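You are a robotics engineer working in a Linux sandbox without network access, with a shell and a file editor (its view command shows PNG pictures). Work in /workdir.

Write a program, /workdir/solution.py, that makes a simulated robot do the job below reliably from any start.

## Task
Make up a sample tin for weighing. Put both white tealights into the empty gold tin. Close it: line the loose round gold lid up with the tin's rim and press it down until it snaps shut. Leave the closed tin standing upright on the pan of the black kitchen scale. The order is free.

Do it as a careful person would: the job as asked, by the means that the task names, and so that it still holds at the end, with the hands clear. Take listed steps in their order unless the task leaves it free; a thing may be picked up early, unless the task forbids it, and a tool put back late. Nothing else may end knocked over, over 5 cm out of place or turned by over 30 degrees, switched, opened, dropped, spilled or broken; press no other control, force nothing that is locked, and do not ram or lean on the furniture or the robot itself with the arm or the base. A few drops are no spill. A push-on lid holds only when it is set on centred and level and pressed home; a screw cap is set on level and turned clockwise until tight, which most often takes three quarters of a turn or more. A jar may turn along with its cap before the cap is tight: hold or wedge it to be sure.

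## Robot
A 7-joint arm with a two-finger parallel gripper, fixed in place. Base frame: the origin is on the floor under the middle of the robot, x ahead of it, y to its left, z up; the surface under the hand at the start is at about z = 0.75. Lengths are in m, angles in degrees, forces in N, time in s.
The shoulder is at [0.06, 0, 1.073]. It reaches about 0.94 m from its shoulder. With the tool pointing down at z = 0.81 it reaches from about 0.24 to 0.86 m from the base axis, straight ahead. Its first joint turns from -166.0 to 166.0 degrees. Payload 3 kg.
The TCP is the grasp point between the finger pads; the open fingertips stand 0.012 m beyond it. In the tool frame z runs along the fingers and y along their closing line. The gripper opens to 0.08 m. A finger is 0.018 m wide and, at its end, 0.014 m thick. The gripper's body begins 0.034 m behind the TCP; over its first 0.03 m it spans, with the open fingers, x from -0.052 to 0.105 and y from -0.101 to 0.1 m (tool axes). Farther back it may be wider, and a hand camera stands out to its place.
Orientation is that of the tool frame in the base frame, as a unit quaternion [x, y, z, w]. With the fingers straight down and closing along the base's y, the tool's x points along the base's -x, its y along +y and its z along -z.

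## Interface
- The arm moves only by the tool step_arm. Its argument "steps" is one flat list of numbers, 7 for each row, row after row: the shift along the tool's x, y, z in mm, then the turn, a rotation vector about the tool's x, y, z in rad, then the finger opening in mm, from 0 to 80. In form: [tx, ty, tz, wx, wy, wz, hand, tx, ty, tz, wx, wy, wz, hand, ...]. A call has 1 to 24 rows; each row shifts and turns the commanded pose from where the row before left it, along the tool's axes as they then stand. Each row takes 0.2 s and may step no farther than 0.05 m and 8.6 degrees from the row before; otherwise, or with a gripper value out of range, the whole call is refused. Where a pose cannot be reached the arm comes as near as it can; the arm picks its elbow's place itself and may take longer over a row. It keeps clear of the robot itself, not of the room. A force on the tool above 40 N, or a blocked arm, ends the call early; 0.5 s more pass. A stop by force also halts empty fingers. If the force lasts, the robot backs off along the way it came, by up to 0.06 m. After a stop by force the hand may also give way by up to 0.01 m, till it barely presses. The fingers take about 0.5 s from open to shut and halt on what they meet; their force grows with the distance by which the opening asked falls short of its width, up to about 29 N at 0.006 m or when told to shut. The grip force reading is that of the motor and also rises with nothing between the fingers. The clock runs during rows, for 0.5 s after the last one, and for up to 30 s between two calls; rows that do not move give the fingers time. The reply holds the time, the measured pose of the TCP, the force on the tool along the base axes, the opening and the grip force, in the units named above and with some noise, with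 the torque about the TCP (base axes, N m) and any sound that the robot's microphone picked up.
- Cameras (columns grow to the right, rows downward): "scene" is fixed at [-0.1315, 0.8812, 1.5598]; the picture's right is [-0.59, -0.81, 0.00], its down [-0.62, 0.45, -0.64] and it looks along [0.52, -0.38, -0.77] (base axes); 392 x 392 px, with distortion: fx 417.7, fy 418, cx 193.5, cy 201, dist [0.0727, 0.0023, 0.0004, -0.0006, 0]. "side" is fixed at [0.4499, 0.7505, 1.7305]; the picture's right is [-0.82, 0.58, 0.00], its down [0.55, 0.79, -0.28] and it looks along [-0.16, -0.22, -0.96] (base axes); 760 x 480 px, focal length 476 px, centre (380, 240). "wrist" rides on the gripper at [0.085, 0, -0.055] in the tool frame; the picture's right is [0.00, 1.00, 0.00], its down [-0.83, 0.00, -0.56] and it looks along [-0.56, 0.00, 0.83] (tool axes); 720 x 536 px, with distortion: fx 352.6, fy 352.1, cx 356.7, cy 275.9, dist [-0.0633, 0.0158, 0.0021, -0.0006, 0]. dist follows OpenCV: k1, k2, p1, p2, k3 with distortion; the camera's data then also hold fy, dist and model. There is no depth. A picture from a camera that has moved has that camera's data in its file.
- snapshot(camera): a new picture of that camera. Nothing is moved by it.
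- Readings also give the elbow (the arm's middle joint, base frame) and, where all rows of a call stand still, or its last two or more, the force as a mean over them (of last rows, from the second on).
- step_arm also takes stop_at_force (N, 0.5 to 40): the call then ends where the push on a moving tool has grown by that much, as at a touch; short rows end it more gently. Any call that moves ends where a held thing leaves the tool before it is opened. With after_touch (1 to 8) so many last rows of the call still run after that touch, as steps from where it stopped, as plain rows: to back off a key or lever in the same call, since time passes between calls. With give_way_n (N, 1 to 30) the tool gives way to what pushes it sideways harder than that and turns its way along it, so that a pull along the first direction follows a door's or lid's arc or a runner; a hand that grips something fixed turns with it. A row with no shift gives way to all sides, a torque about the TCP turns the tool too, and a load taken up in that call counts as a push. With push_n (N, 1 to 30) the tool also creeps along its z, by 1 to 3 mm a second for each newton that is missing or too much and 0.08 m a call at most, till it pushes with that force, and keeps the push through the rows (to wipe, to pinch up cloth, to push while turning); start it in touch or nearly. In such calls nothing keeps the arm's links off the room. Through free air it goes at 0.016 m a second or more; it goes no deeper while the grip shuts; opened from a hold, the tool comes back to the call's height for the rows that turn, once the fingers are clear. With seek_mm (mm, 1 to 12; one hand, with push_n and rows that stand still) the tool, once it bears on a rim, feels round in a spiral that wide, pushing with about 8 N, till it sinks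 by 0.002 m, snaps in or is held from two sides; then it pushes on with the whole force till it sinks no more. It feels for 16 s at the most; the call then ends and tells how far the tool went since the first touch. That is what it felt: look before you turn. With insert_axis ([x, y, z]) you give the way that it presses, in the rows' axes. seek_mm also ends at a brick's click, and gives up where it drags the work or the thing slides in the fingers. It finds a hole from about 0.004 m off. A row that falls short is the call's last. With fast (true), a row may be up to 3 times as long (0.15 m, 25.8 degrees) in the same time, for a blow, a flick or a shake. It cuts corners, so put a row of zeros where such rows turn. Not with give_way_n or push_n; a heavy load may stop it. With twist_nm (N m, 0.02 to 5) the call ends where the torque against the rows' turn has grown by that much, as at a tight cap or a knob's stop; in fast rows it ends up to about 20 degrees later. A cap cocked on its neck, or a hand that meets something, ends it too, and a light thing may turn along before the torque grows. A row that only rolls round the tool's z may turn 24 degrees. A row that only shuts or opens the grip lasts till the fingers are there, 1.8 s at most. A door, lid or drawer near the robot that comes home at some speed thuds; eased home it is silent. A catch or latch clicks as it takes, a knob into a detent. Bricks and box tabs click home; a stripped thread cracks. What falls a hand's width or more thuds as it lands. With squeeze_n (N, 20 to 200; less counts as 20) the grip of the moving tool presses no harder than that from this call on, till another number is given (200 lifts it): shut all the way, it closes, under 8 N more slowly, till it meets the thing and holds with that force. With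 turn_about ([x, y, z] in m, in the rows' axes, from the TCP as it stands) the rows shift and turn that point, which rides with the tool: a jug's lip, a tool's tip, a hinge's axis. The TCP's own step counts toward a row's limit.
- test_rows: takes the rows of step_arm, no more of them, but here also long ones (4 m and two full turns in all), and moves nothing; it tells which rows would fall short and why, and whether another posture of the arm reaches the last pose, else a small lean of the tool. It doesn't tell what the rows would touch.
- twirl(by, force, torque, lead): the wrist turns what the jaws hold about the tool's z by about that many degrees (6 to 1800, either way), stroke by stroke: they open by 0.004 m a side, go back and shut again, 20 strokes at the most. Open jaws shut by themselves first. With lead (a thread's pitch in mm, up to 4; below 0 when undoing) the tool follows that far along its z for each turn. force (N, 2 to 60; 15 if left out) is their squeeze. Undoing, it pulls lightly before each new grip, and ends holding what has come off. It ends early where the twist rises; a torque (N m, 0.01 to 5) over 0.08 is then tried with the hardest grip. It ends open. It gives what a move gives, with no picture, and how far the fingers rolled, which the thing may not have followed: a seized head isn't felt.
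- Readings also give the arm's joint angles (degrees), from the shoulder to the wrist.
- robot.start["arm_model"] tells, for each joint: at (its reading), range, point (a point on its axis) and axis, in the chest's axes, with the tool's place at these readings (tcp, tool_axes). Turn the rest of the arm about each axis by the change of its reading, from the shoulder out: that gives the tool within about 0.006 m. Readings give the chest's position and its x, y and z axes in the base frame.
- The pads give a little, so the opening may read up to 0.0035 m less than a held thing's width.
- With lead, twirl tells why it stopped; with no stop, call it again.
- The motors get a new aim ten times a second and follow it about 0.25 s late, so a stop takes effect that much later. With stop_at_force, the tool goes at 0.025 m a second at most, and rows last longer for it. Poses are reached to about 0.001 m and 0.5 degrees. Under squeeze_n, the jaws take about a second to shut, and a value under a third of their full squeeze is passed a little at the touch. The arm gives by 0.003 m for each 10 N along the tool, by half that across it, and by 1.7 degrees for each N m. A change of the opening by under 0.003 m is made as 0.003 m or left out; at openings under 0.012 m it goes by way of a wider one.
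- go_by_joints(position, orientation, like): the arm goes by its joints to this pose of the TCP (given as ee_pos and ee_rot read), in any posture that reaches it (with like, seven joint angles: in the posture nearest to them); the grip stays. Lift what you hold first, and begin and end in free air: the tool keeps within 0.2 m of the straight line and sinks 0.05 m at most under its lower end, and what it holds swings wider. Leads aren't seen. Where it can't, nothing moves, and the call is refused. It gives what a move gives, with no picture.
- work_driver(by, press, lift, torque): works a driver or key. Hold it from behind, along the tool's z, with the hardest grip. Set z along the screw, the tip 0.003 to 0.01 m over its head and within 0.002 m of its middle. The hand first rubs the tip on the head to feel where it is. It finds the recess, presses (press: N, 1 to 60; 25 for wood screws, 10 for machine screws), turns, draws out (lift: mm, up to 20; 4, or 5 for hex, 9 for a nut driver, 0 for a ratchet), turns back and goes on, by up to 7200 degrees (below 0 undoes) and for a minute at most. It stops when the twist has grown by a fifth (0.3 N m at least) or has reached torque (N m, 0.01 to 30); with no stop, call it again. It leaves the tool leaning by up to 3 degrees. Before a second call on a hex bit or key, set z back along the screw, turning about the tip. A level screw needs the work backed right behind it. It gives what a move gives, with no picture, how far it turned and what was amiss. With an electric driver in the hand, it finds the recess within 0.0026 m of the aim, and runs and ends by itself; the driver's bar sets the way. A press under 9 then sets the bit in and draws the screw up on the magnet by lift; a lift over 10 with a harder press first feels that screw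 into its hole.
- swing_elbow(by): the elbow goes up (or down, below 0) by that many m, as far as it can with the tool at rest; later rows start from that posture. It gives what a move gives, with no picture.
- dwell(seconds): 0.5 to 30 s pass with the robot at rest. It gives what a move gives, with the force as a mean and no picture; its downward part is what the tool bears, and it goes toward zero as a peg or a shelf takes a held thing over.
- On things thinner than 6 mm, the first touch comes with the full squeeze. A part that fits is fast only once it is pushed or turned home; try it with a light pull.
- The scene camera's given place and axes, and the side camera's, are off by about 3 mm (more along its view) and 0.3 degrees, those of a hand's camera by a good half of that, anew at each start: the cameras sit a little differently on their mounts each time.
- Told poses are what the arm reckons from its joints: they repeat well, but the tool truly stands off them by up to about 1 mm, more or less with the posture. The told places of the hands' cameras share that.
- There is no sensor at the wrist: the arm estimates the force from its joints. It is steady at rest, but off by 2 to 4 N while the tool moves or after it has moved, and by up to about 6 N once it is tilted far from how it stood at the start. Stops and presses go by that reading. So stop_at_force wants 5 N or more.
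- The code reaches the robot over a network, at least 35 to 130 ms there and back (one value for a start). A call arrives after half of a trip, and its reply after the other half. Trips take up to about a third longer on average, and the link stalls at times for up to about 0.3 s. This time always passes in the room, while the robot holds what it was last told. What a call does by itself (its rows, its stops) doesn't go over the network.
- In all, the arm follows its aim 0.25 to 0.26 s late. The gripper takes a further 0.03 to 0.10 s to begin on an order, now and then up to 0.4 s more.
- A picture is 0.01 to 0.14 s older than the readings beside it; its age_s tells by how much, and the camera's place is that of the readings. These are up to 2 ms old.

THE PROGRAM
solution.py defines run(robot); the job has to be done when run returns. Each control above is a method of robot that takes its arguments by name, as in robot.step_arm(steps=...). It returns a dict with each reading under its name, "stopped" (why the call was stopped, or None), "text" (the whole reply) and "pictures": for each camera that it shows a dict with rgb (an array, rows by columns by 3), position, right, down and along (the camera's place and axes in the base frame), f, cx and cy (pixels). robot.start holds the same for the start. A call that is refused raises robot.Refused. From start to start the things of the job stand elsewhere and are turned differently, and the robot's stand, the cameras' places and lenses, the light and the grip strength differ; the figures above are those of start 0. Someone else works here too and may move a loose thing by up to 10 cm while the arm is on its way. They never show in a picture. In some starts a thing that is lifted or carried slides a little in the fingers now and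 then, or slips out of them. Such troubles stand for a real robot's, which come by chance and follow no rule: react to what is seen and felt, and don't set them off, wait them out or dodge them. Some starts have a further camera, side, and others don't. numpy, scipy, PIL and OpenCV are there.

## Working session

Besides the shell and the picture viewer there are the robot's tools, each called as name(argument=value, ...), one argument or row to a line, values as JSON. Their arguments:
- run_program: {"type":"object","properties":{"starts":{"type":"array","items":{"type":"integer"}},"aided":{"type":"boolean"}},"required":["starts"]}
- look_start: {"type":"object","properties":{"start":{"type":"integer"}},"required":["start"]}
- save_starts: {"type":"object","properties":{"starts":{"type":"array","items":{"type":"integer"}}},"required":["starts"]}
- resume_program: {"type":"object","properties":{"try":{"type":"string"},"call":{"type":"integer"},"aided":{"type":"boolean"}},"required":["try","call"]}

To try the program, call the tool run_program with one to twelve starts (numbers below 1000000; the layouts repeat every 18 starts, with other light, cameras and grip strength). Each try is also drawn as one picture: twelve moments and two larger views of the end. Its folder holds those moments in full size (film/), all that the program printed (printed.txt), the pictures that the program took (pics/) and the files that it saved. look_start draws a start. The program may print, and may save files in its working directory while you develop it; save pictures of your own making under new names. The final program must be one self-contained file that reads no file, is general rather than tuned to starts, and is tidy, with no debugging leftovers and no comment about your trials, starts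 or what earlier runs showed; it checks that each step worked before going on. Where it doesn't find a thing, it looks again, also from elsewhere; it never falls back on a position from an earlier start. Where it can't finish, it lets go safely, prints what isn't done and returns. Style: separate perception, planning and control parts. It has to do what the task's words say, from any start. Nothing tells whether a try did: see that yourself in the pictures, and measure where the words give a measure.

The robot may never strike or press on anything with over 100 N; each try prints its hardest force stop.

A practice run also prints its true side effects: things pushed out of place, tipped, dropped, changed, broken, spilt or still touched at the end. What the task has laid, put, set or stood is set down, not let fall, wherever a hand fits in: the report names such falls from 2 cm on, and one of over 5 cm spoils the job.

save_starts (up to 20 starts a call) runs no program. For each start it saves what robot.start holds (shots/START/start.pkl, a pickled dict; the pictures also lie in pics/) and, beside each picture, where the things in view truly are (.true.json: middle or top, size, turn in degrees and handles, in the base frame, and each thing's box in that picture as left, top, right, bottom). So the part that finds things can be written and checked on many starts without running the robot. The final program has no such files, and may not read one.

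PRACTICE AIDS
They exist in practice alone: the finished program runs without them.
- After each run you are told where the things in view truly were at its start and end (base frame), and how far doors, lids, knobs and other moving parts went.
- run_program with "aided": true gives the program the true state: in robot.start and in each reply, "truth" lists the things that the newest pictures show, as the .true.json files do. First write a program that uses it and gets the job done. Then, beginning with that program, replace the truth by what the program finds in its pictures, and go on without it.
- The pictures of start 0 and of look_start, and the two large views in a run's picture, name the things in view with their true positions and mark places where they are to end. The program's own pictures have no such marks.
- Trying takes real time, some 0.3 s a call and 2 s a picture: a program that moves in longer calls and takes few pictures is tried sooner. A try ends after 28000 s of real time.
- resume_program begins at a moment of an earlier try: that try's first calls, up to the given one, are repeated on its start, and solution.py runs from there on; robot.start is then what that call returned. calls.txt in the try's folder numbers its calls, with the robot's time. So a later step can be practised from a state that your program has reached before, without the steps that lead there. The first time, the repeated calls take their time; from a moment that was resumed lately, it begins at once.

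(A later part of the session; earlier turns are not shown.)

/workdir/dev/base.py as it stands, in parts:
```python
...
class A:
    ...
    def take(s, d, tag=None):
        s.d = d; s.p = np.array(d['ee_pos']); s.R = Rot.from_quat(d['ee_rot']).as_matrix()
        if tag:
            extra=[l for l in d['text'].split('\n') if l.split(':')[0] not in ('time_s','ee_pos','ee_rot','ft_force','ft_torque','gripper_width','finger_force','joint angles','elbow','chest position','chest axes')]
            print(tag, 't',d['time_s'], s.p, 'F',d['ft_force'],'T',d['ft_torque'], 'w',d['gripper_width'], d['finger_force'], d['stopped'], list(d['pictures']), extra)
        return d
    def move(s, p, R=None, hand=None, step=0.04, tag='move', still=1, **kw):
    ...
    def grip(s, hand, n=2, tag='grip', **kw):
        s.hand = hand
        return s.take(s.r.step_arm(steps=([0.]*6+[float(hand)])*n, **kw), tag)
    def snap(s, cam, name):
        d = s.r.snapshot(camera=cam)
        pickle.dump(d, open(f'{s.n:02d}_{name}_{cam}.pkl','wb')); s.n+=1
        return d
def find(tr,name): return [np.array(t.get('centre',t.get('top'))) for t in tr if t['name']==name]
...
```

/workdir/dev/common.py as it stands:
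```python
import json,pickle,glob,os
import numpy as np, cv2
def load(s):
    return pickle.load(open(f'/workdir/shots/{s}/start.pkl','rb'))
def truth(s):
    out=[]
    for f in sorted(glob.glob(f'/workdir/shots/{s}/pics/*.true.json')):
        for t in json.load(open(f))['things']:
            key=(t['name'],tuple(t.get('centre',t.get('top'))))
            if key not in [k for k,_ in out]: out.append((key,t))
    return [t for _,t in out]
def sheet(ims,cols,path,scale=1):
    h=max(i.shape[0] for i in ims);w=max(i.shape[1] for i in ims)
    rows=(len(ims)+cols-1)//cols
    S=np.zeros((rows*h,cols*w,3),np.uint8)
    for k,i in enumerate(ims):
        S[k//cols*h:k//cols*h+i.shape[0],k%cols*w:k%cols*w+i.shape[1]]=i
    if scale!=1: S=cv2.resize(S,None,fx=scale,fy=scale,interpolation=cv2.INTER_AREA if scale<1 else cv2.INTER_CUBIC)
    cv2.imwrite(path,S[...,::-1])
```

```bash
cd /workdir; ls runs/003_start0 runs/003_start0/pics | tr '\n' ' '; cat > dev/pr.py <<'E'
import sys,ast,re
for l in open(sys.argv[1]+'/printed.txt'):
    i=l.find("[{'name'")
    if i>=0:
        t=ast.literal_eval(l[i:]); print('   TRUTH',[(x['name'],x['centre'],x['tilt'],x['foot_top_z']) for x in t if x['name'] in('tealight','candle tin','tin lid')])
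    else: print(re.sub(r'"joints allow[^"]*"','',l.rstrip()))
E
python3 dev/pr.py runs/003_start0
```

```text
runs/003_start0: 00_tl_hi_wrist.pkl 01_tl_lo_wrist.pkl 02_tl_at_wrist.pkl 03_tl_held_wrist.pkl 04_tl_over_wrist.pkl 05_tl_in_wrist.pkl 06_tl_in_scene.pkl 07_tl_in_side.pkl 08_tl_rel_wrist.pkl 09_tl_done_wrist.pkl 10_tl_hi_wrist.pkl 11_tl_lo_wrist.pkl 12_tl_at_wrist.pkl 13_tl_held_wrist.pkl 14_tl_over_wrist.pkl 15_tl_in_wrist.pkl 16_tl_in_scene.pkl 17_tl_in_side.pkl 18_tl_rel_wrist.pkl 19_tl_done_wrist.pkl 20_lid_hi_wrist.pkl 21_lid_lo_wrist.pkl 22_lid_at_wrist.pkl 23_lid_held_wrist.pkl 24_lid_held_scene.pkl 25_lid_over_wrist.pkl 26_lid_touch_wrist.pkl 27_lid_pressed_wrist.pkl 28_lid_pull_wrist.pkl 29_lid_pull_scene.pkl 30_closed_wrist.pkl calls.txt film film.png pics printed.txt solution.py  runs/003_start0/pics: 000_scene.json 000_scene.png 000_side.json 000_side.png 000_wrist.json 000_wrist.png 002_wrist.json 002_wrist.png 004_wrist.json 004_wrist.png 007_wrist.json 007_wrist.png 010_wrist.json 010_wrist.png 014_wrist.json 014_wrist.png 016_wrist.json 016_wrist.png 017_scene.json 017_scene.png 018_side.json 018_side.png 020_wrist.json 020_wrist.png 023_wrist.json 023_wrist.png 026_wrist.json 026_wrist.png 028_wrist.json 028_wrist.png 030_wrist.json 030_wrist.png 034_wrist.json 034_wrist.png 037_wrist.json 037_wrist.png 040_wrist.json 040_wrist.png 041_scene.json 041_scene.png 042_side.json 042_side.png 044_wrist.json 044_wrist.png 047_wrist.json 047_wrist.png 050_wrist.json 050_wrist.png 052_wrist.json 052_wrist.png 054_wrist.json 054_wrist.png 058_wrist.json 058_wrist.png 059_scene.json 059_scene.png 062_wrist.json 062_wrist.png 065_wrist.json 065_wrist.png 068_wrist.json 068_wrist.png 070_wrist.json 070_wrist.png 071_scene.json 071_scene.png 076_wrist.json 076_wrist.png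    TRUTH [('tealight', [0.42, 0.52, 0.758], 0, [0.75, 0.767]), ('candle tin', [0.28, 0.55, 0.773], 0, [0.75, 0.796]), ('tealight', [0.18, 0.67, 0.758], 0, [0.75, 0.767]), ('tin lid', [0.15, 0.55, 0.755], 0, [0.75, 0.761])]
move t 2.6 [0.4205 0.5199 0.8993] F [0.5, -2.0, -0.5] T [0.18, -0.16, 0.07] w 0.08 0.0 None [] []
     err mm [ 0.5 -0.1 -0.7] deg [-0.1285  0.1897  0.0395]
move t 4.1 [0.4195 0.52   0.81  ] F [-0.3, -1.2, -1.7] T [0.09, -0.1, -0.04] w 0.08 0.0 None [] []
     err mm [-0.5  0.   0. ] deg [-0.1255 -0.2233  0.0395]
   TRUTH [('tealight', [0.42, 0.52, 0.758], 0, [0.75, 0.767]), ('candle tin', [0.28, 0.55, 0.773], 0, [0.75, 0.796]), ('tealight', [0.18, 0.67, 0.758], 0, [0.75, 0.767]), ('tin lid', [0.15, 0.55, 0.755], 0, [0.75, 0.761])]
move t 5.4 [0.4197 0.5205 0.772 ] F [-0.3, -1.0, -0.9] T [0.19, -0.18, 0.03] w 0.0561 0.1 None [] []
     err mm [-0.3  0.5  0. ] deg [ 0.2539  0.0336 -0.1195]
grip t 6.9 [0.4197 0.5205 0.7721] F [-0.3, -0.9, -0.8] T [0.19, -0.18, 0.03] w 0.0367 29.3 None [] ['mean force: [-0.37, -0.94, -0.78]', ]
move t 8.4 [0.4202 0.5192 0.8401] F [-1.4, -0.9, -2.6] T [0.1, -0.15, 0.03] w 0.0367 28.6 None [] []
     err mm [ 0.2 -0.8  0.1] deg [ 0.2541  0.0336 -0.0554]
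move t 10.1 [0.2796 0.5507 0.8291] F [-0.4, -1.4, -1.1] T [0.1, -0.07, 0.08] w 0.0367 28.9 None [] []
     err mm [-0.4  0.7 -0.9] deg [-0.2539 -0.0336 -0.1195]
move t 11.1 [0.2809 0.5498 0.8303] F [-0.3, -0.8, -1.3] T [0.06, -0.17, 0.05] w 0.0367 29.0 None [] []
     err mm [ 0.9 -0.2  0.3] deg [-0.2539 -0.0336 -0.1195]
   TRUTH [('tealight', [0.281, 0.549, 0.817], 0, [0.808, 0.825]), ('candle tin', [0.28, 0.55, 0.773], 0, [0.75, 0.796]), ('tealight', [0.18, 0.67, 0.758], 0, [0.75, 0.767]), ('tin lid', [0.15, 0.55, 0.755], 0, [0.75, 0.761])]
move t 13.7 [0.2796 0.5498 0.8087] F [-0.7, -1.1, -0.4] T [0.18, -0.11, 0.01] w 0.0367 29.0 stopped in row 10: the force on the tool changed by as much as was asked; the commanded pose now lies on the row's line, as far along as the tool got [] [, "stopped in row 10: the force on the tool changed by as much as was asked; the commanded pose now lies on the row's line, as far along as the tool got"]
     err mm [-0.4 -0.2 33.7] deg [-0.2539 -0.0336 -0.1195]
   TRUTH [('tealight', [0.28, 0.55, 0.795], 0, [0.787, 0.804]), ('candle tin', [0.28, 0.55, 0.773], 0, [0.75, 0.796]), ('tealight', [0.18, 0.67, 0.758], 0, [0.75, 0.767]), ('tin lid', [0.15, 0.55, 0.755], 0, [0.75, 0.761])]
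grip t 15.4 [0.2796 0.5498 0.8088] F [-0.7, -0.7, -0.9] T [0.17, -0.04, -0.05] w 0.0418 0.1 None [] ['mean force: [-0.7, -0.84, -0.74]', ]
   TRUTH [('tealight', [0.278, 0.551, 0.762], 0, [0.754, 0.771]), ('candle tin', [0.277, 0.552, 0.773], 0, [0.75, 0.796]), ('tealight', [0.18, 0.67, 0.758], 0, [0.75, 0.767]), ('tin lid', [0.15, 0.55, 0.755], 0, [0.75, 0.761])]
move t 17.1 [0.2802 0.5498 0.87  ] F [-0.9, -1.5, -3.4] T [0.22, -0.06, 0.02] w 0.0418 0.1 None [] []
     err mm [ 0.2 -0.2  0. ] deg [ 0.1256  0.2234 -0.2145]
grip t 18.2 [0.2802 0.5498 0.87  ] F [-0.9, -1.5, -3.4] T [0.22, -0.07, 0.02] w 0.0798 0.0 None [] ['mean force: [-0.86, -1.55, -3.44]', ]
   TRUTH [('tealight', [0.278, 0.551, 0.762], 0, [0.754, 0.771]), ('candle tin', [0.277, 0.552, 0.773], 0, [0.75, 0.796]), ('tealight', [0.18, 0.67, 0.758], 0, [0.75, 0.767]), ('tin lid', [0.15, 0.55, 0.755], 0, [0.75, 0.761])]
move t 19.9 [0.1794 0.6704 0.8988] F [-0.1, -2.0, -2.2] T [0.23, 0.09, 0.1] w 0.0798 0.1 None [] []
     err mm [-0.6  0.4 -1.2] deg [-0.1255 -0.2233  0.0395]
move t 21.4 [0.1797 0.6698 0.8101] F [0.9, -0.9, -1.4] T [0.17, 0.0, 0.11] w 0.0798 0.1 None [] []
     err mm [-0.3 -0.2  0.1] deg [-0.0306 -0.1591  0.0395]
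   TRUTH [('tealight', [0.278, 0.551, 0.762], 0, [0.754, 0.771]), ('candle tin', [0.277, 0.552, 0.773], 0, [0.75, 0.796]), ('tealight', [0.18, 0.67, 0.758], 0, [0.75, 0.767]), ('tin lid', [0.15, 0.55, 0.755], 0, [0.75, 0.761])]
move t 22.7 [0.1804 0.6703 0.7725] F [0.9, -0.8, -1.4] T [0.12, 0.1, 0.0] w 0.0559 0.0 None [] []
     err mm [0.4 0.3 0.5] deg [-0.0306 -0.1591  0.0395]
grip t 24.2 [0.1804 0.6701 0.7722] F [0.9, -0.8, -1.5] T [0.12, 0.09, -0.02] w 0.0367 28.6 None [] ['mean force: [0.92, -0.78, -1.46]', ]
move t 25.8 [0.18   0.6696 0.8401] F [0.8, 0.3, -1.9] T [-0.08, 0.12, 0.06] w 0.0367 28.9 None [] []
     err mm [ 0.  -0.4  0.1] deg [0.     0.     0.0395]
move t 27.6 [0.2797 0.5497 0.8296] F [-1.1, -1.2, -1.8] T [0.21, -0.29, 0.09] w 0.0367 28.7 None [] []
     err mm [-0.3 -0.3 -0.4] deg [0.     0.     0.0395]
move t 28.6 [0.2804 0.5505 0.8297] F [-1.3, -1.4, -2.1] T [0.18, -0.23, 0.1] w 0.0367 29.3 None [] []
     err mm [ 0.4  0.5 -0.3] deg [0.     0.     0.0395]
   TRUTH [('tealight', [0.278, 0.551, 0.762], 0, [0.754, 0.771]), ('candle tin', [0.277, 0.552, 0.773], 0, [0.75, 0.796]), ('tealight', [0.281, 0.55, 0.816], 0, [0.808, 0.825]), ('tin lid', [0.15, 0.55, 0.755], 0, [0.75, 0.761])]
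move t 31.1 [0.2803 0.55   0.8087] F [-0.8, -1.8, 1.2] T [0.16, -0.08, 0.01] w 0.0367 28.9 stopped in row 9: the force on the tool changed by as much as was asked; the commanded pose now lies on the row's line, as far along as the tool got [] [, "stopped in row 9: the force on the tool changed by as much as was asked; the commanded pose now lies on the row's line, as far along as the tool got"]
     err mm [ 0.3  0.  17.7] deg [0.     0.     0.0395]
   TRUTH [('tealight', [0.278, 0.551, 0.762], 0, [0.754, 0.771]), ('candle tin', [0.277, 0.552, 0.773], 0, [0.75, 0.796]), ('tealight', [0.28, 0.55, 0.795], 0, [0.787, 0.804]), ('tin lid', [0.15, 0.55, 0.755], 0, [0.75, 0.761])]
grip t 32.6 [0.2803 0.55   0.8087] F [-0.6, -1.4, 0.1] T [0.18, -0.12, 0.04] w 0.0418 0.1 None [] ['mean force: [-0.69, -1.37, 0.18]', ]
   TRUTH [('tealight', [0.278, 0.551, 0.762], 0, [0.754, 0.771]), ('candle tin', [0.277, 0.552, 0.773], 0, [0.75, 0.796]), ('tealight', [0.282, 0.554, 0.779], 0, [0.771, 0.788]), ('tin lid', [0.15, 0.55, 0.755], 0, [0.75, 0.761])]
move t 34.3 [0.2803 0.5502 0.8694] F [-0.1, 0.4, -1.9] T [-0.09, -0.07, -0.04] w 0.0418 0.1 None [] []
     err mm [ 0.3  0.2 -0.6] deg [0.     0.     0.0395]
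grip t 35.5 [0.2802 0.5502 0.8694] F [-0.1, 0.3, -1.8] T [-0.08, -0.08, -0.04] w 0.0798 0.1 None [] ['mean force: [-0.08, 0.32, -1.74]', ]
   TRUTH [('tealight', [0.278, 0.551, 0.762], 0, [0.754, 0.771]), ('candle tin', [0.277, 0.552, 0.773], 0, [0.75, 0.796]), ('tealight', [0.282, 0.554, 0.779], 0, [0.771, 0.788]), ('tin lid', [0.15, 0.55, 0.755], 0, [0.75, 0.761])]
move t 37.2 [0.1489 0.5498 0.9002] F [-0.2, 0.2, -1.1] T [-0.07, -0.02, 0.16] w 0.0798 0.1 None [] []
     err mm [-1.1 -0.2  0.2] deg [-0.1285  0.1897  0.0395]
move t 38.7 [0.1507 0.5509 0.8103] F [-0.5, -0.7, -0.8] T [-0.03, -0.02, 0.07] w 0.0798 0.1 None [] []
     err mm [0.7 0.9 0.3] deg [ 0.3488  0.0978 -0.1195]
move t 40.5 [0.1498 0.5501 0.7635] F [0.0, -0.8, 0.4] T [0.09, -0.08, 0.0] w 0.0798 0.0 None [] []
     err mm [-0.2  0.1 -0.5] deg [-0.1255 -0.2233 -0.1195]
grip t 42.0 [0.1499 0.5501 0.7636] F [0.1, -0.8, 0.4] T [0.08, -0.07, 0.0] w 0.0706 28.7 None [] ['mean force: [0.05, -0.82, 0.49]', ]
move t 43.6 [0.1499 0.5494 0.83  ] F [-0.2, -0.2, -2.7] T [-0.03, 0.04, -0.03] w 0.0706 29.2 None [] []
     err mm [-0.1 -0.6  0. ] deg [-0.0948 -0.0642 -0.1195]
   TRUTH [('tealight', [0.278, 0.551, 0.762], 0, [0.754, 0.771]), ('candle tin', [0.277, 0.552, 0.773], 0, [0.75, 0.796]), ('tealight', [0.282, 0.554, 0.779], 0, [0.771, 0.788]), ('tin lid', [0.15, 0.549, 0.822], 0, [0.816, 0.827])]
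move t 45.4 [0.2768 0.5528 0.8201] F [-0.9, -0.3, -0.4] T [0.12, -0.08, 0.0] w 0.0706 28.8 None [] []
     err mm [-0.2  0.8  0.1] deg [0.1897 0.1285 0.0395]
move t 46.4 [0.2775 0.5518 0.8183] F [-0.5, -0.6, -0.4] T [0.0, -0.06, -0.09] w 0.0695 26.0 None [] []
     err mm [ 0.5 -0.2  0.3] deg [-0.3182  0.0613  0.0395]
   TRUTH [('tealight', [0.278, 0.551, 0.762], 0, [0.754, 0.771]), ('candle tin', [0.277, 0.552, 0.773], 0, [0.75, 0.796]), ('tealight', [0.282, 0.554, 0.779], 0, [0.771, 0.788]), ('tin lid', [0.278, 0.552, 0.81], 0, [0.804, 0.816])]
move t 49.3 [0.2775 0.552  0.8033] F [-1.4, 0.5, 0.7] T [-0.01, -0.24, 0.08] w 0.0695 26.6 stopped in row 11: the force on the tool changed by as much as was asked; the commanded pose now lies on the row's line, as far along as the tool got [] [, "stopped in row 11: the force on the tool changed by as much as was asked; the commanded pose now lies on the row's line, as far along as the tool got"]
     err mm [ 0.5  0.  13.3] deg [0.1897 0.1285 0.0395]
   TRUTH [('tealight', [0.278, 0.551, 0.762], 0, [0.754, 0.771]), ('candle tin', [0.277, 0.552, 0.773], 0, [0.75, 0.796]), ('tealight', [0.283, 0.554, 0.779], 0, [0.771, 0.788]), ('tin lid', [0.278, 0.552, 0.795], 0, [0.789, 0.801])]
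grip t 66.5 [0.2778 0.5516 0.8029] F [-1.5, 0.9, 6.1] T [0.01, -0.21, 0.02] w 0.0693 26.2 None [] ['mean force: [-0.31, -0.64, 6.99]', , 'the tool went since the first touch: [-0.0001, -0.0009, -0.0003]']
   TRUTH [('tealight', [0.279, 0.551, 0.762], 0, [0.754, 0.771]), ('candle tin', [0.278, 0.552, 0.773], 0, [0.75, 0.796]), ('tealight', [0.283, 0.554, 0.779], 0, [0.771, 0.788]), ('tin lid', [0.278, 0.551, 0.795], 0, [0.789, 0.8])]
move t 68.4 [0.2768 0.5501 0.8187] F [-1.5, -1.0, -2.2] T [0.08, -0.09, -0.02] w 0.0693 26.0 None [] []
     err mm [-1.  -1.5 -4.2] deg [-0.1867 -0.5414 -0.1195]
   TRUTH [('tealight', [0.278, 0.549, 0.762], 0, [0.754, 0.771]), ('candle tin', [0.277, 0.549, 0.773], 0, [0.75, 0.796]), ('tealight', [0.282, 0.552, 0.779], 0, [0.771, 0.788]), ('tin lid', [0.277, 0.55, 0.81], 1, [0.804, 0.816])]
move t 70.7 [0.2766 0.55   0.8032] F [-1.5, -1.9, 0.6] T [0.27, -0.2, 0.15] w 0.0693 25.4 stopped in row 8: the force on the tool changed by as much as was asked; the commanded pose now lies on the row's line, as far along as the tool got [] [, "stopped in row 8: the force on the tool changed by as much as was asked; the commanded pose now lies on the row's line, as far along as the tool got"]
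     err mm [-0.2 -0.1 14.5] deg [ 0.1897  0.1284 -0.1195]
grip t 72.1 [0.2767 0.55   0.8032] F [-1.4, -1.9, 0.0] T [0.25, -0.19, 0.14] w 0.08 0.0 None [] ['mean force: [-1.46, -1.92, 0.0]', ]
move t 73.8 [0.2766 0.5516 0.8696] F [-0.8, -1.0, -1.6] T [0.09, -0.09, 0.02] w 0.08 0.1 None [] []
     err mm [-0.4 -0.4 -0.4] deg [-0.3182  0.0613  0.0395]
   TRUTH [('candle tin', [0.277, 0.549, 0.773], 0, [0.75, 0.796]), ('tin lid', [0.277, 0.55, 0.795], 0, [0.789, 0.8])]
```

View /workdir/runs/003_start0/film.png

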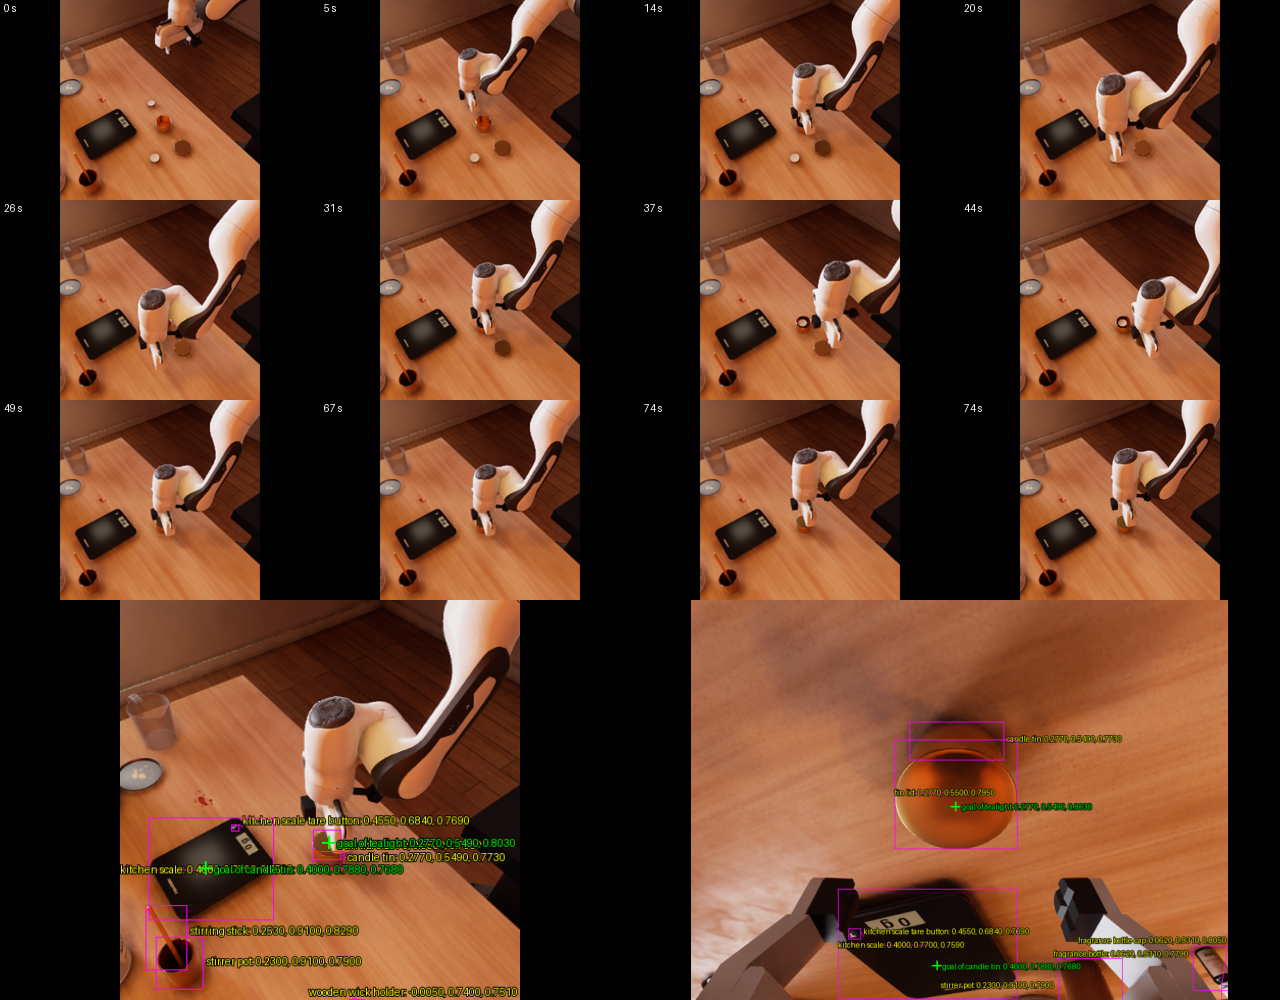

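```bash
cd /workdir/dev; python3 - <<'E'
from common import *
fs=sorted(glob.glob('../runs/003_start0/*wrist.pkl'))
sel=[f for f in fs if int(os.path.basename(f)[:2]) in (0,1,3,4,5,9,19,20,21,22,25,27)]
sheet([pickle.load(open(f,'rb'))['pictures']['wrist']['rgb'] for f in sel],3,'a.png',0.85)
d=pickle.load(open(sel[0],'rb'));print(d.keys(),d['text'])
E
cat ../runs/003_start0/calls.txt | cut -c1-150 | sed -n 48,66p
```

```text
dict_keys(['stopped', 'text', 'taken', 'truth', 'pictures']) taken
48 40.6 s snapshot
49 42.0 s step_arm
50 43.6 s step_arm
51 43.7 s snapshot
52 43.8 s snapshot
53 45.4 s step_arm
54 46.4 s step_arm
55 46.5 s snapshot
56 49.3 s step_arm
57 49.3 s snapshot
58 66.5 s step_arm
59 66.6 s snapshot
60 68.4 s step_arm
61 68.5 s snapshot
62 68.6 s snapshot
63 70.7 s step_arm
64 72.1 s step_arm
65 73.8 s step_arm
66 73.9 s snapshot
```

View /workdir/dev/a.png

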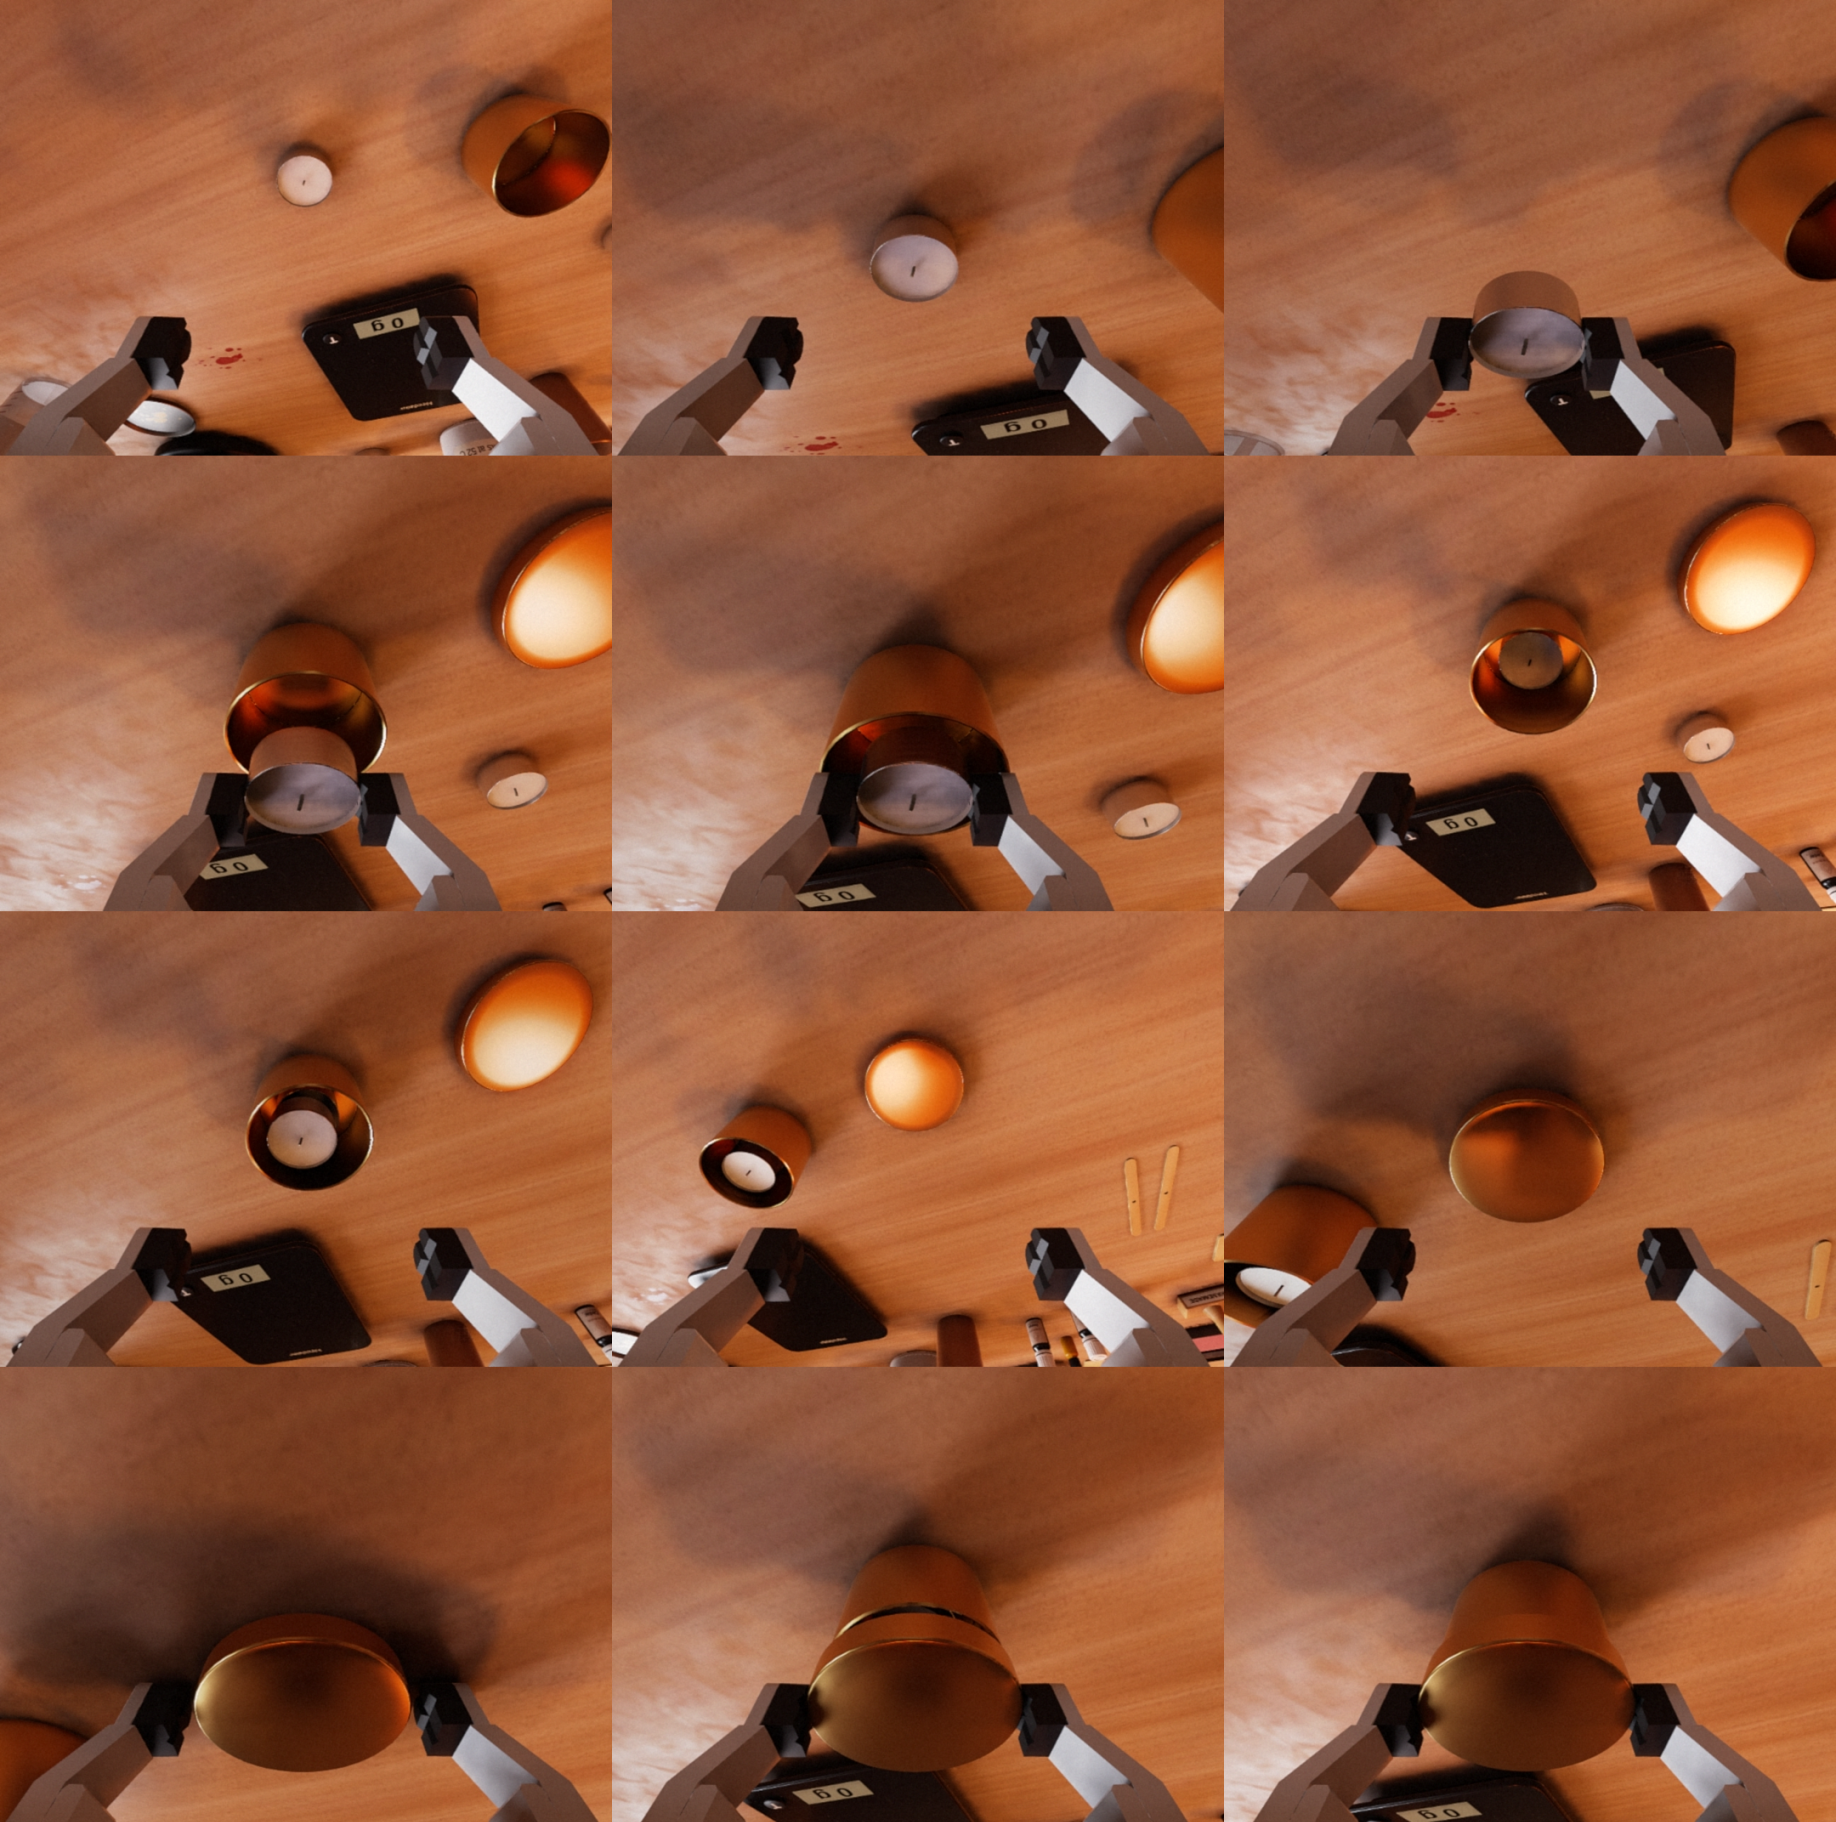

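```bash
cd /workdir; cat dev/base.py > solution.py; cat >> solution.py <<'E'
def run(robot):
    a=A(robot); R=a.R.copy()
    for f in (12,16,20,24,28):
        d=a.grip(0,8,push_n=f); print(d['text']); print([k for k in d]); d=a.snap('wrist','lid_pressed');print(d['truth'])
    a.move(a.p+[0,0,0.015],R,step=0.005);d=a.snap('wrist','lid_pull');print(d['truth'])
    a.move(a.p-[0,0,0.03],R,step=0.003,stop_at_force=6)
    a.grip(80,3)
    a.move(a.p+[0,0,0.05],R,step=0.02); d=a.snap('wrist','closed');print(d['truth'])
    r=robot.test_rows(steps=[-400.,0,0,0,0,0,80]); print(r)
    r=robot.test_rows(steps=[-100.,0,0,0,0,0,80]); print(r)
    r=robot.test_rows(steps=[-100.,0,0,0,0,3.0,80,0,0,0,0,0,-3.0,80]); print(r)
E
```

```text
(no output)
```

resume_program(
  try="003_start0",
  call=57,
  aided=true,
)

```text
start 0: the program ran to its end; ended at 67 s after 19 calls; force stops 0; side effects: none; picture: runs/004_start0/film.png
truly, at the start (base frame, m): tealight middle [0.42, 0.52, 0.758], turned 0.0 degrees; candle tin middle [0.28, 0.55, 0.773], turned 0.0 degrees; tealight middle [0.18, 0.67, 0.758], turned 0.0 degrees; kitchen scale pan top [0.4, 0.788, 0.768], turned 0.0 degrees; kitchen scale tare button middle [0.455, 0.684, 0.769], slid to -0.0 (shut 0.0, open 0.002); tin lid middle [0.15, 0.55, 0.755], turned 0.0 degrees
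truly, at the end (base frame, m): tealight middle [0.278, 0.551, 0.762], turned -3.0 degrees; candle tin middle [0.28, 0.55, 0.773], turned -1.0 degrees; tealight middle [0.282, 0.553, 0.779], turned -3.0 degrees; kitchen scale pan top [0.4, 0.788, 0.768], turned 0.0 degrees; tin lid middle [0.28, 0.55, 0.794], turned -8.0 degrees; kitchen scale tare button middle [0.455, 0.684, 0.769], slid to -0.0 (shut 0.0, open 0.002); kitchen scale middle [0.4, 0.77, 0.759], turned 0.0 degrees; wooden wick holder middle [-0.005, 0.74, 0.751], turned 95.0 degrees; stirring stick middle [0.253, 0.91, 0.829], turned 0.0 degrees; stirrer pot middle [0.23, 0.91, 0.79], turned 0.0 degrees; wooden wick holder middle [-0.035, 0.74, 0.751], turned 88.0 degrees; short candle wick middle [-0.095, 0.73, 0.756], turned 96.0 degrees; fragrance bottle cap middle [0.124, 0.949, 0.805], turned 14.0 degrees; fragrance bottle middle [0.124, 0.949, 0.779], turned 14.0 degrees; fragrance bottle cap middle [0.062, 0.931, 0.805], turned 2.0 degrees; short candle wick middle [-0.12, 0.73, 0.756], turned 93.0 degrees
truly, parts that move: kitchen scale tare button slides from 0 (shut) to 2 (open) mm: -0 at the start, -0 to -0 on the way, -0 at the end
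pose)', 'would fall short': 'row 1, 2 (row 1: joint 7 at its end (1 is at the shoulder); short by 0.01 m and 18.0 degrees; another posture of the arm reaches the last pose)', 'truth': [{'name': 'tealight', 'centre': [0.278, 0.551, 0.762], 'size': [0.038, 0.038, 0.017], 'yaw': -3.0, 'tilt': 0, 'foot_top_z': [0.754, 0.771]}, {'name': 'candle tin', 'centre': [0.28, 0.55, 0.773], 'size': [0.066, 0.066, 0.046], 'yaw': -1.0, 'tilt': 0, 'foot_top_z': [0.75, 0.796]}, {'name': 'tealight', 'centre': [0.282, 0.553, 0.779], 'size': [0.038, 0.038, 0.017], 'yaw': -3.0, 'tilt': 0, 'foot_top_z': [0.771, 0.788]}, {'name': 'kitchen scale pan', 'top': [0.4, 0.788, 0.768], 'size': [0.146, 0.14], 'yaw': 0.0}, {'name': 'tin lid', 'centre': [0.28, 0.55, 0.794], 'size': [0.072, 0.07, 0.011], 'yaw': -8.0, 'tilt': 0, 'foot_top_z': [0.788, 0.799]}, {'name': 'kitchen scale tare button', 'centre': [0.455, 0.684, 0.769], 'handles': [[0.455, 0.684, 0.771]], 'moves': 'slides', 'axis': [0.0, 0.0, -1.0], 'now': -0.0, 'shut_open': [0.0, 0.002]}, {'name': 'kitchen scale', 'centre': [0.4, 0.77, 0.759], 'size': [0.17, 0.22, 0.018], 'yaw': 0.0, 'tilt': 0, 'foot_top_z': [0.75, 0.768]}, {'name': 'wooden wick holder', 'centre': [-0.005, 0.74, 0.751], 'size': [0.116, 0.01, 0.002], 'yaw': 95.0, 'tilt': 0, 'foot_top_z': [0.75, 0.752]}, {'name': 'stirring stick', 'centre': [0.253, 0.91, 0.829], 'size': [0.008, 0.008, 0.17], 'yaw': 0.0, 'tilt': 32, 'foot_top_z': [0.755, 0.903]}, {'name': 'stirrer pot', 'centre': [0.23, 0.91, 0.79], 'size': [0.062, 0.06, 0.08], 'yaw': 0.0, 'tilt': 0, 'foot_top_z': [0.75, 0.83]}, {'name': 'wooden wick holder', 'centre': [-0.035, 0.74, 0.751], 'size': [0.116, 0.01, 0.002], 'yaw': 88.0, 'tilt': 0, 'foot_top_z': [0.75, 0.752]}, {'name': 'short candle wick', 'centre': [-0.095, 0.73, 0.756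], 'size': [0.12, 0.012, 0.012], 'yaw': 96.0, 'tilt': 0, 'foot_top_z': [0.75, 0.762]}, {'name': 'fragrance bottle cap', 'centre': [0.124, 0.949, 0.805], 'size': [0.021, 0.021, 0.018], 'yaw': 14.0, 'tilt': 0, 'foot_top_z': [0.796, 0.814]}, {'name': 'fragrance bottle', 'centre': [0.124, 0.949, 0.779], 'size': [0.024, 0.024, 0.058], 'yaw': 14.0, 'tilt': 0, 'foot_top_z': [0.75, 0.808]}, {'name': 'fragrance bottle cap', 'centre': [0.062, 0.931, 0.805], 'size': [0.021, 0.021, 0.018], 'yaw': 2.0, 'tilt': 0, 'foot_top_z': [0.796, 0.814]}, {'name': 'short candle wick', 'centre': [-0.12, 0.73, 0.756], 'size': [0.12, 0.012, 0.012], 'yaw': 93.0, 'tilt': 0, 'foot_top_z': [0.75, 0.762]}], 'pictures': {}}
```

```bash
cd /workdir; cat > dev/pr.py <<'E'
import sys,ast,re
for l in open(sys.argv[1]+'/printed.txt'):
    i=l.find("[{'name'")
    if i==0:
        t=ast.literal_eval(l[i:]); print('   TRUTH',[(x['name'],x['centre'],x['tilt'],x['foot_top_z']) for x in t if x['name'] in('tealight','candle tin','tin lid')])
    elif i>0: print(l[:i])
    elif l.split(':')[0] not in ('time_s','ee_pos','ee_rot','ft_force','ft_torque','gripper_width','finger_force','joint angles','elbow','chest position','chest axes'): print(re.sub(r'"joints allow[^"]*"','',l.rstrip()))
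E
python3 dev/pr.py runs/004_start0 | cut -c1-420 | grep -v "^\['stopped\|^joints\|^mean"; grep "^\['stopped" runs/004_start0/printed.txt | sort -u
```

```text
grip t 51.5 [0.2778 0.5533 0.8013] F [-2.7, -1.6, 12.4] T [0.03, -0.16, 0.12] w 0.0693 25.3 None [] ['mean force: [-2.23, -2.06, 10.46]', , 'heard: snap']
heard: snap
   TRUTH [('tealight', [0.279, 0.552, 0.762], 0, [0.754, 0.771]), ('candle tin', [0.278, 0.553, 0.773], 0, [0.75, 0.796]), ('tealight', [0.283, 0.555, 0.779], 0, [0.771, 0.788]), ('tin lid', [0.278, 0.553, 0.793], 0, [0.788, 0.799])]
grip t 53.8 [0.2783 0.554  0.8006] F [-2.5, -1.3, 16.4] T [-0.05, -0.15, 0.08] w 0.0693 25.9 None [] ['mean force: [-1.52, -1.72, 15.16]', ]
   TRUTH [('tealight', [0.279, 0.553, 0.762], 0, [0.754, 0.771]), ('candle tin', [0.278, 0.553, 0.773], 0, [0.75, 0.796]), ('tealight', [0.283, 0.556, 0.779], 0, [0.771, 0.788]), ('tin lid', [0.278, 0.554, 0.793], 0, [0.788, 0.799])]
grip t 56.1 [0.2786 0.5544 0.8005] F [-1.7, -0.5, 19.9] T [-0.06, -0.14, 0.1] w 0.0693 25.9 None [] ['mean force: [-2.23, -1.31, 19.49]', ]
   TRUTH [('tealight', [0.279, 0.553, 0.762], 0, [0.754, 0.771]), ('candle tin', [0.279, 0.554, 0.773], 0, [0.75, 0.796]), ('tealight', [0.284, 0.556, 0.779], 0, [0.771, 0.788]), ('tin lid', [0.279, 0.554, 0.793], 0, [0.788, 0.799])]
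grip t 58.4 [0.2787 0.5548 0.8005] F [-1.9, -1.0, 23.4] T [-0.04, -0.12, 0.1] w 0.0693 24.6 None [] ['mean force: [-2.07, -1.46, 23.22]', ]
   TRUTH [('tealight', [0.28, 0.554, 0.762], 0, [0.754, 0.771]), ('candle tin', [0.279, 0.554, 0.773], 0, [0.75, 0.796]), ('tealight', [0.284, 0.557, 0.779], 0, [0.771, 0.788]), ('tin lid', [0.279, 0.554, 0.793], 0, [0.788, 0.799])]
grip t 60.7 [0.2793 0.5552 0.7965] F [-1.5, -1.0, 27.8] T [-0.02, -0.22, 0.1] w 0.0693 25.5 None [] ['mean force: [-1.35, -1.39, 25.97]', ]
   TRUTH [('tealight', [0.279, 0.555, 0.762], 0, [0.754, 0.771]), ('candle tin', [0.279, 0.555, 0.773], 0, [0.75, 0.796]), ('tealight', [0.283, 0.557, 0.779], 0, [0.771, 0.788]), ('tin lid', [0.279, 0.555, 0.793], 0, [0.788, 0.799])]
move t 62.4 [0.2781 0.5529 0.7974] F [0.3, 2.1, 2.2] T [0.08, -0.12, 0.02] w 0.0693 25.6 None [] []
     err mm [ -1.2  -2.3 -14.1] deg [ 0.0674 -0.5079 -0.0009]
   TRUTH [('tealight', [0.277, 0.552, 0.763], 1, [0.754, 0.772]), ('candle tin', [0.278, 0.552, 0.773], 1, [0.75, 0.797]), ('tealight', [0.281, 0.555, 0.78], 1, [0.771, 0.789]), ('tin lid', [0.278, 0.552, 0.794], 1, [0.788, 0.8])]
move t 63.6 [0.2777 0.5526 0.7973] F [-0.7, 0.8, 1.5] T [-0.08, -0.14, 0.0] w 0.0693 25.7 stopped in row 3: the force on the tool changed by as much as was asked; the commanded pose now lies on the row's line, as far along as the tool got [] [, "stopped in row 3: the force on the tool changed by as much as was asked; the commanded pose now lies on the row's line, as far along as the tool got"]
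     err mm [-0.4 -0.3 29.9] deg [ 0.0031 -0.4131 -0.0007]
grip t 65.0 [0.277  0.5519 0.7971] F [-0.3, 1.4, -1.5] T [-0.11, -0.11, -0.03] w 0.08 0.1 None [] ['mean force: [-0.3, 1.4, -1.08]', ]
move t 66.4 [0.2765 0.552  0.847 ] F [-0.5, 0.0, -3.6] T [-0.06, -0.06, 0.03] w 0.08 0.0 None [] []
     err mm [-0.5  0.1 -0.1] deg [-0.0337  0.254   0.0005]
   TRUTH [('tealight', [0.278, 0.551, 0.762], 0, [0.754, 0.771]), ('candle tin', [0.28, 0.55, 0.773], 0, [0.75, 0.796]), ('tealight', [0.282, 0.553, 0.779], 0, [0.771, 0.788]), ('tin lid', [0.28, 0.55, 0.794], 0, [0.788, 0.799])]
{'stopped': None, 'text': 'would fall short: row 1 (row 1: the arm is stretched; short by 0.186 m and 0.0 degrees; no clear posture reaches the last pose from here)', 'would fall short': 'row 1 (row 1: the arm is stretched; short by 0.186 m and 0.0 degrees; no clear posture reaches the last pose from here)', 'truth': 
{'stopped': None, 'text': 'every row is in reach', 'every row is in reach': '', 'truth': 
{'stopped': None, 'text': 'would fall short: row 1, 2 (row 1: joint 7 at its end (1 is at the shoulder); short by 0.01 m and 18.0 degrees; another posture of the arm reaches the last pose)', 'would fall short': 'row 1, 2 (row 1: joint 7 at its end (1 is at the shoulder); short by 0.01 m and 18.0 degrees; another posture of the arm reaches the last pose)', 'truth': 
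['stopped', 'text', 'time_s', 'ee_pos', 'ee_rot', 'ft_force', 'mean force', 'ft_torque', 'gripper_width', 'finger_force', 'joint angles', 'elbow', "joints allow a turn about the tool's z of", 'chest position', 'chest axes', 'heard', 'truth', 'pictures']
['stopped', 'text', 'time_s', 'ee_pos', 'ee_rot', 'ft_force', 'mean force', 'ft_torque', 'gripper_width', 'finger_force', 'joint angles', 'elbow', "joints allow a turn about the tool's z of", 'chest position', 'chest axes', 'truth', 'pictures']
```

```bash
cd /workdir; cat dev/base.py > solution.py; cat >> solution.py <<'E'
import io, contextlib
def run(robot):
    a=A(robot); R=a.R.copy(); out=[]
    for off in [(1,0),(0,1),(-1.5,0),(0,-1.5),(2,0),(0,2),(-2.5,0),(0,-2.5),(3,0),(0,3),(-4,0),(0,-4)]:
      with contextlib.redirect_stdout(io.StringIO()):
        tr=robot.snapshot(camera='scene')['truth']; tin=find(tr,'candle tin')[0]; lid=find(tr,'tin lid')[0]
        o=R@[off[0]/1000,off[1]/1000,0]
        p=tin+o
        a.move([p[0],p[1],0.816],R)
        d=a.take(robot.step_arm(steps=[0,0,2.,0,0,0,0]*12,stop_at_force=6))
        tr=robot.snapshot(camera='scene')['truth']
        s=(off,'tin0',tin,'tcp',a.p,'F',d['ft_force'],d['ft_torque'],d.get('heard'),[(x['centre'],x['tilt']) for x in tr if x['name'] in('candle tin','tin lid')])
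        a.take(robot.step_arm(steps=[0,0,-5.,0,0,0,0]*3))
      print(*s)
E
```

```text
(no output)
```

resume_program(
  try="003_start0",
  call=54,
  aided=true,
)

```text
start 0: the program ran to its end; ended at 96 s after 60 calls; force stops 0; side effects: tin/cap is still touched; picture: runs/005_start0/film.png
truly, at the start (base frame, m): tealight middle [0.42, 0.52, 0.758], turned 0.0 degrees; candle tin middle [0.28, 0.55, 0.773], turned 0.0 degrees; tealight middle [0.18, 0.67, 0.758], turned 0.0 degrees; kitchen scale pan top [0.4, 0.788, 0.768], turned 0.0 degrees; kitchen scale tare button middle [0.455, 0.684, 0.769], slid to -0.0 (shut 0.0, open 0.002); tin lid middle [0.15, 0.55, 0.755], turned 0.0 degrees
truly, at the end (base frame, m): tealight middle [0.28, 0.553, 0.762], turned -1.0 degrees; candle tin middle [0.279, 0.554, 0.773], turned -1.0 degrees; tealight middle [0.284, 0.556, 0.779], turned -1.0 degrees; kitchen scale pan top [0.4, 0.788, 0.768], turned 0.0 degrees; tin lid middle [0.282, 0.553, 0.816], turned -9.0 degrees; kitchen scale tare button middle [0.455, 0.684, 0.769], slid to -0.0 (shut 0.0, open 0.002); kitchen scale middle [0.4, 0.77, 0.759], turned 0.0 degrees; wooden wick holder middle [-0.005, 0.74, 0.751], turned 95.0 degrees; stirring stick middle [0.253, 0.91, 0.829], turned 0.0 degrees; stirrer pot middle [0.23, 0.91, 0.79], turned 0.0 degrees; wooden wick holder middle [-0.035, 0.74, 0.751], turned 88.0 degrees; short candle wick middle [-0.095, 0.73, 0.756], turned 96.0 degrees; fragrance bottle cap middle [0.124, 0.949, 0.805], turned 14.0 degrees; fragrance bottle middle [0.124, 0.949, 0.779], turned 14.0 degrees; fragrance bottle cap middle [0.062, 0.931, 0.805], turned 2.0 degrees; short candle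 wick middle [-0.12, 0.73, 0.756], turned 93.0 degrees
truly, parts that move: kitchen scale tare button slides from 0 (shut) to 2 (open) mm: -0 at the start, -0 to -0 on the way, -0 at the end
(1, 0) tin0 [0.277 0.552 0.773] tcp [0.277  0.5517 0.8032] F [-0.3, 0.7, 1.9] [-0.05, -0.11, 0.05] None [([0.277, 0.552, 0.773], 0), ([0.277, 0.551, 0.795], 0)]
(0, 1) tin0 [0.277 0.552 0.773] tcp [0.276  0.5525 0.8094] F [-0.1, -1.8, 0.7] [0.17, -0.08, 0.08] None [([0.278, 0.552, 0.773], 0), ([0.276, 0.552, 0.801], 0)]
(-1.5, 0) tin0 [0.278 0.552 0.773] tcp [0.2791 0.5542 0.8098] F [-0.7, -0.7, 1.4] [0.01, -0.13, 0.08] None [([0.277, 0.552, 0.773], 0), ([0.279, 0.554, 0.801], 1)]
(0, -1.5) tin0 [0.278 0.552 0.773] tcp [0.2788 0.5519 0.8098] F [-0.4, 0.3, 0.2] [0.07, -0.12, 0.05] None [([0.278, 0.552, 0.773], 0), ([0.279, 0.552, 0.802], 0)]
(2, 0) tin0 [0.278 0.552 0.773] tcp [0.2765 0.5501 0.8094] F [-1.8, 0.3, -0.8] [-0.07, -0.25, 0.12] None [([0.278, 0.552, 0.773], 0), ([0.277, 0.55, 0.801], 2)]
(0, 2) tin0 [0.278 0.552 0.773] tcp [0.2757 0.5528 0.8095] F [-1.3, -1.6, 0.3] [0.19, -0.26, 0.08] None [([0.278, 0.552, 0.773], 0), ([0.276, 0.553, 0.801], 1)]
(-2.5, 0) tin0 [0.278 0.552 0.773] tcp [0.2788 0.5549 0.8094] F [-1.1, 0.4, -0.2] [-0.04, -0.18, 0.01] None [([0.278, 0.552, 0.773], 0), ([0.279, 0.555, 0.801], 1)]
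(0, -2.5) tin0 [0.278 0.552 0.773] tcp [0.2804 0.5517 0.8098] F [-1.5, -0.4, -0.2] [0.16, -0.18, -0.05] None [([0.278, 0.553, 0.773], 0), ([0.281, 0.552, 0.802], 1)]
(3, 0) tin0 [0.278 0.553 0.773] tcp [0.2774 0.551  0.8101] F [0.1, -2.1, 0.4] [0.28, -0.08, 0.05] None [([0.278, 0.553, 0.773], 0), ([0.277, 0.551, 0.802], 1)]
(0, 3) tin0 [0.278 0.553 0.773] tcp [0.2755 0.555  0.8099] F [0.8, -0.7, 0.1] [0.09, -0.09, 0.0] None [([0.279, 0.553, 0.773], 0), ([0.275, 0.555, 0.802], 0)]
(-4, 0) tin0 [0.279 0.553 0.773] tcp [0.2806 0.5569 0.8098] F [-0.5, -1.8, -0.2] [0.25, -0.04, 0.04] None [([0.279, 0.554, 0.773], 0), ([0.281, 0.557, 0.802], 1)]
(0, -4) tin0 [0.279 0.554 0.773] tcp [0.2825 0.5529 0.8147] F [0.4, -0.1, -1.2] [0.12, -0.02, 0.03] None [([0.279, 0.554, 0.773], 0), ([0.283, 0.553, 0.802], 1)]
```

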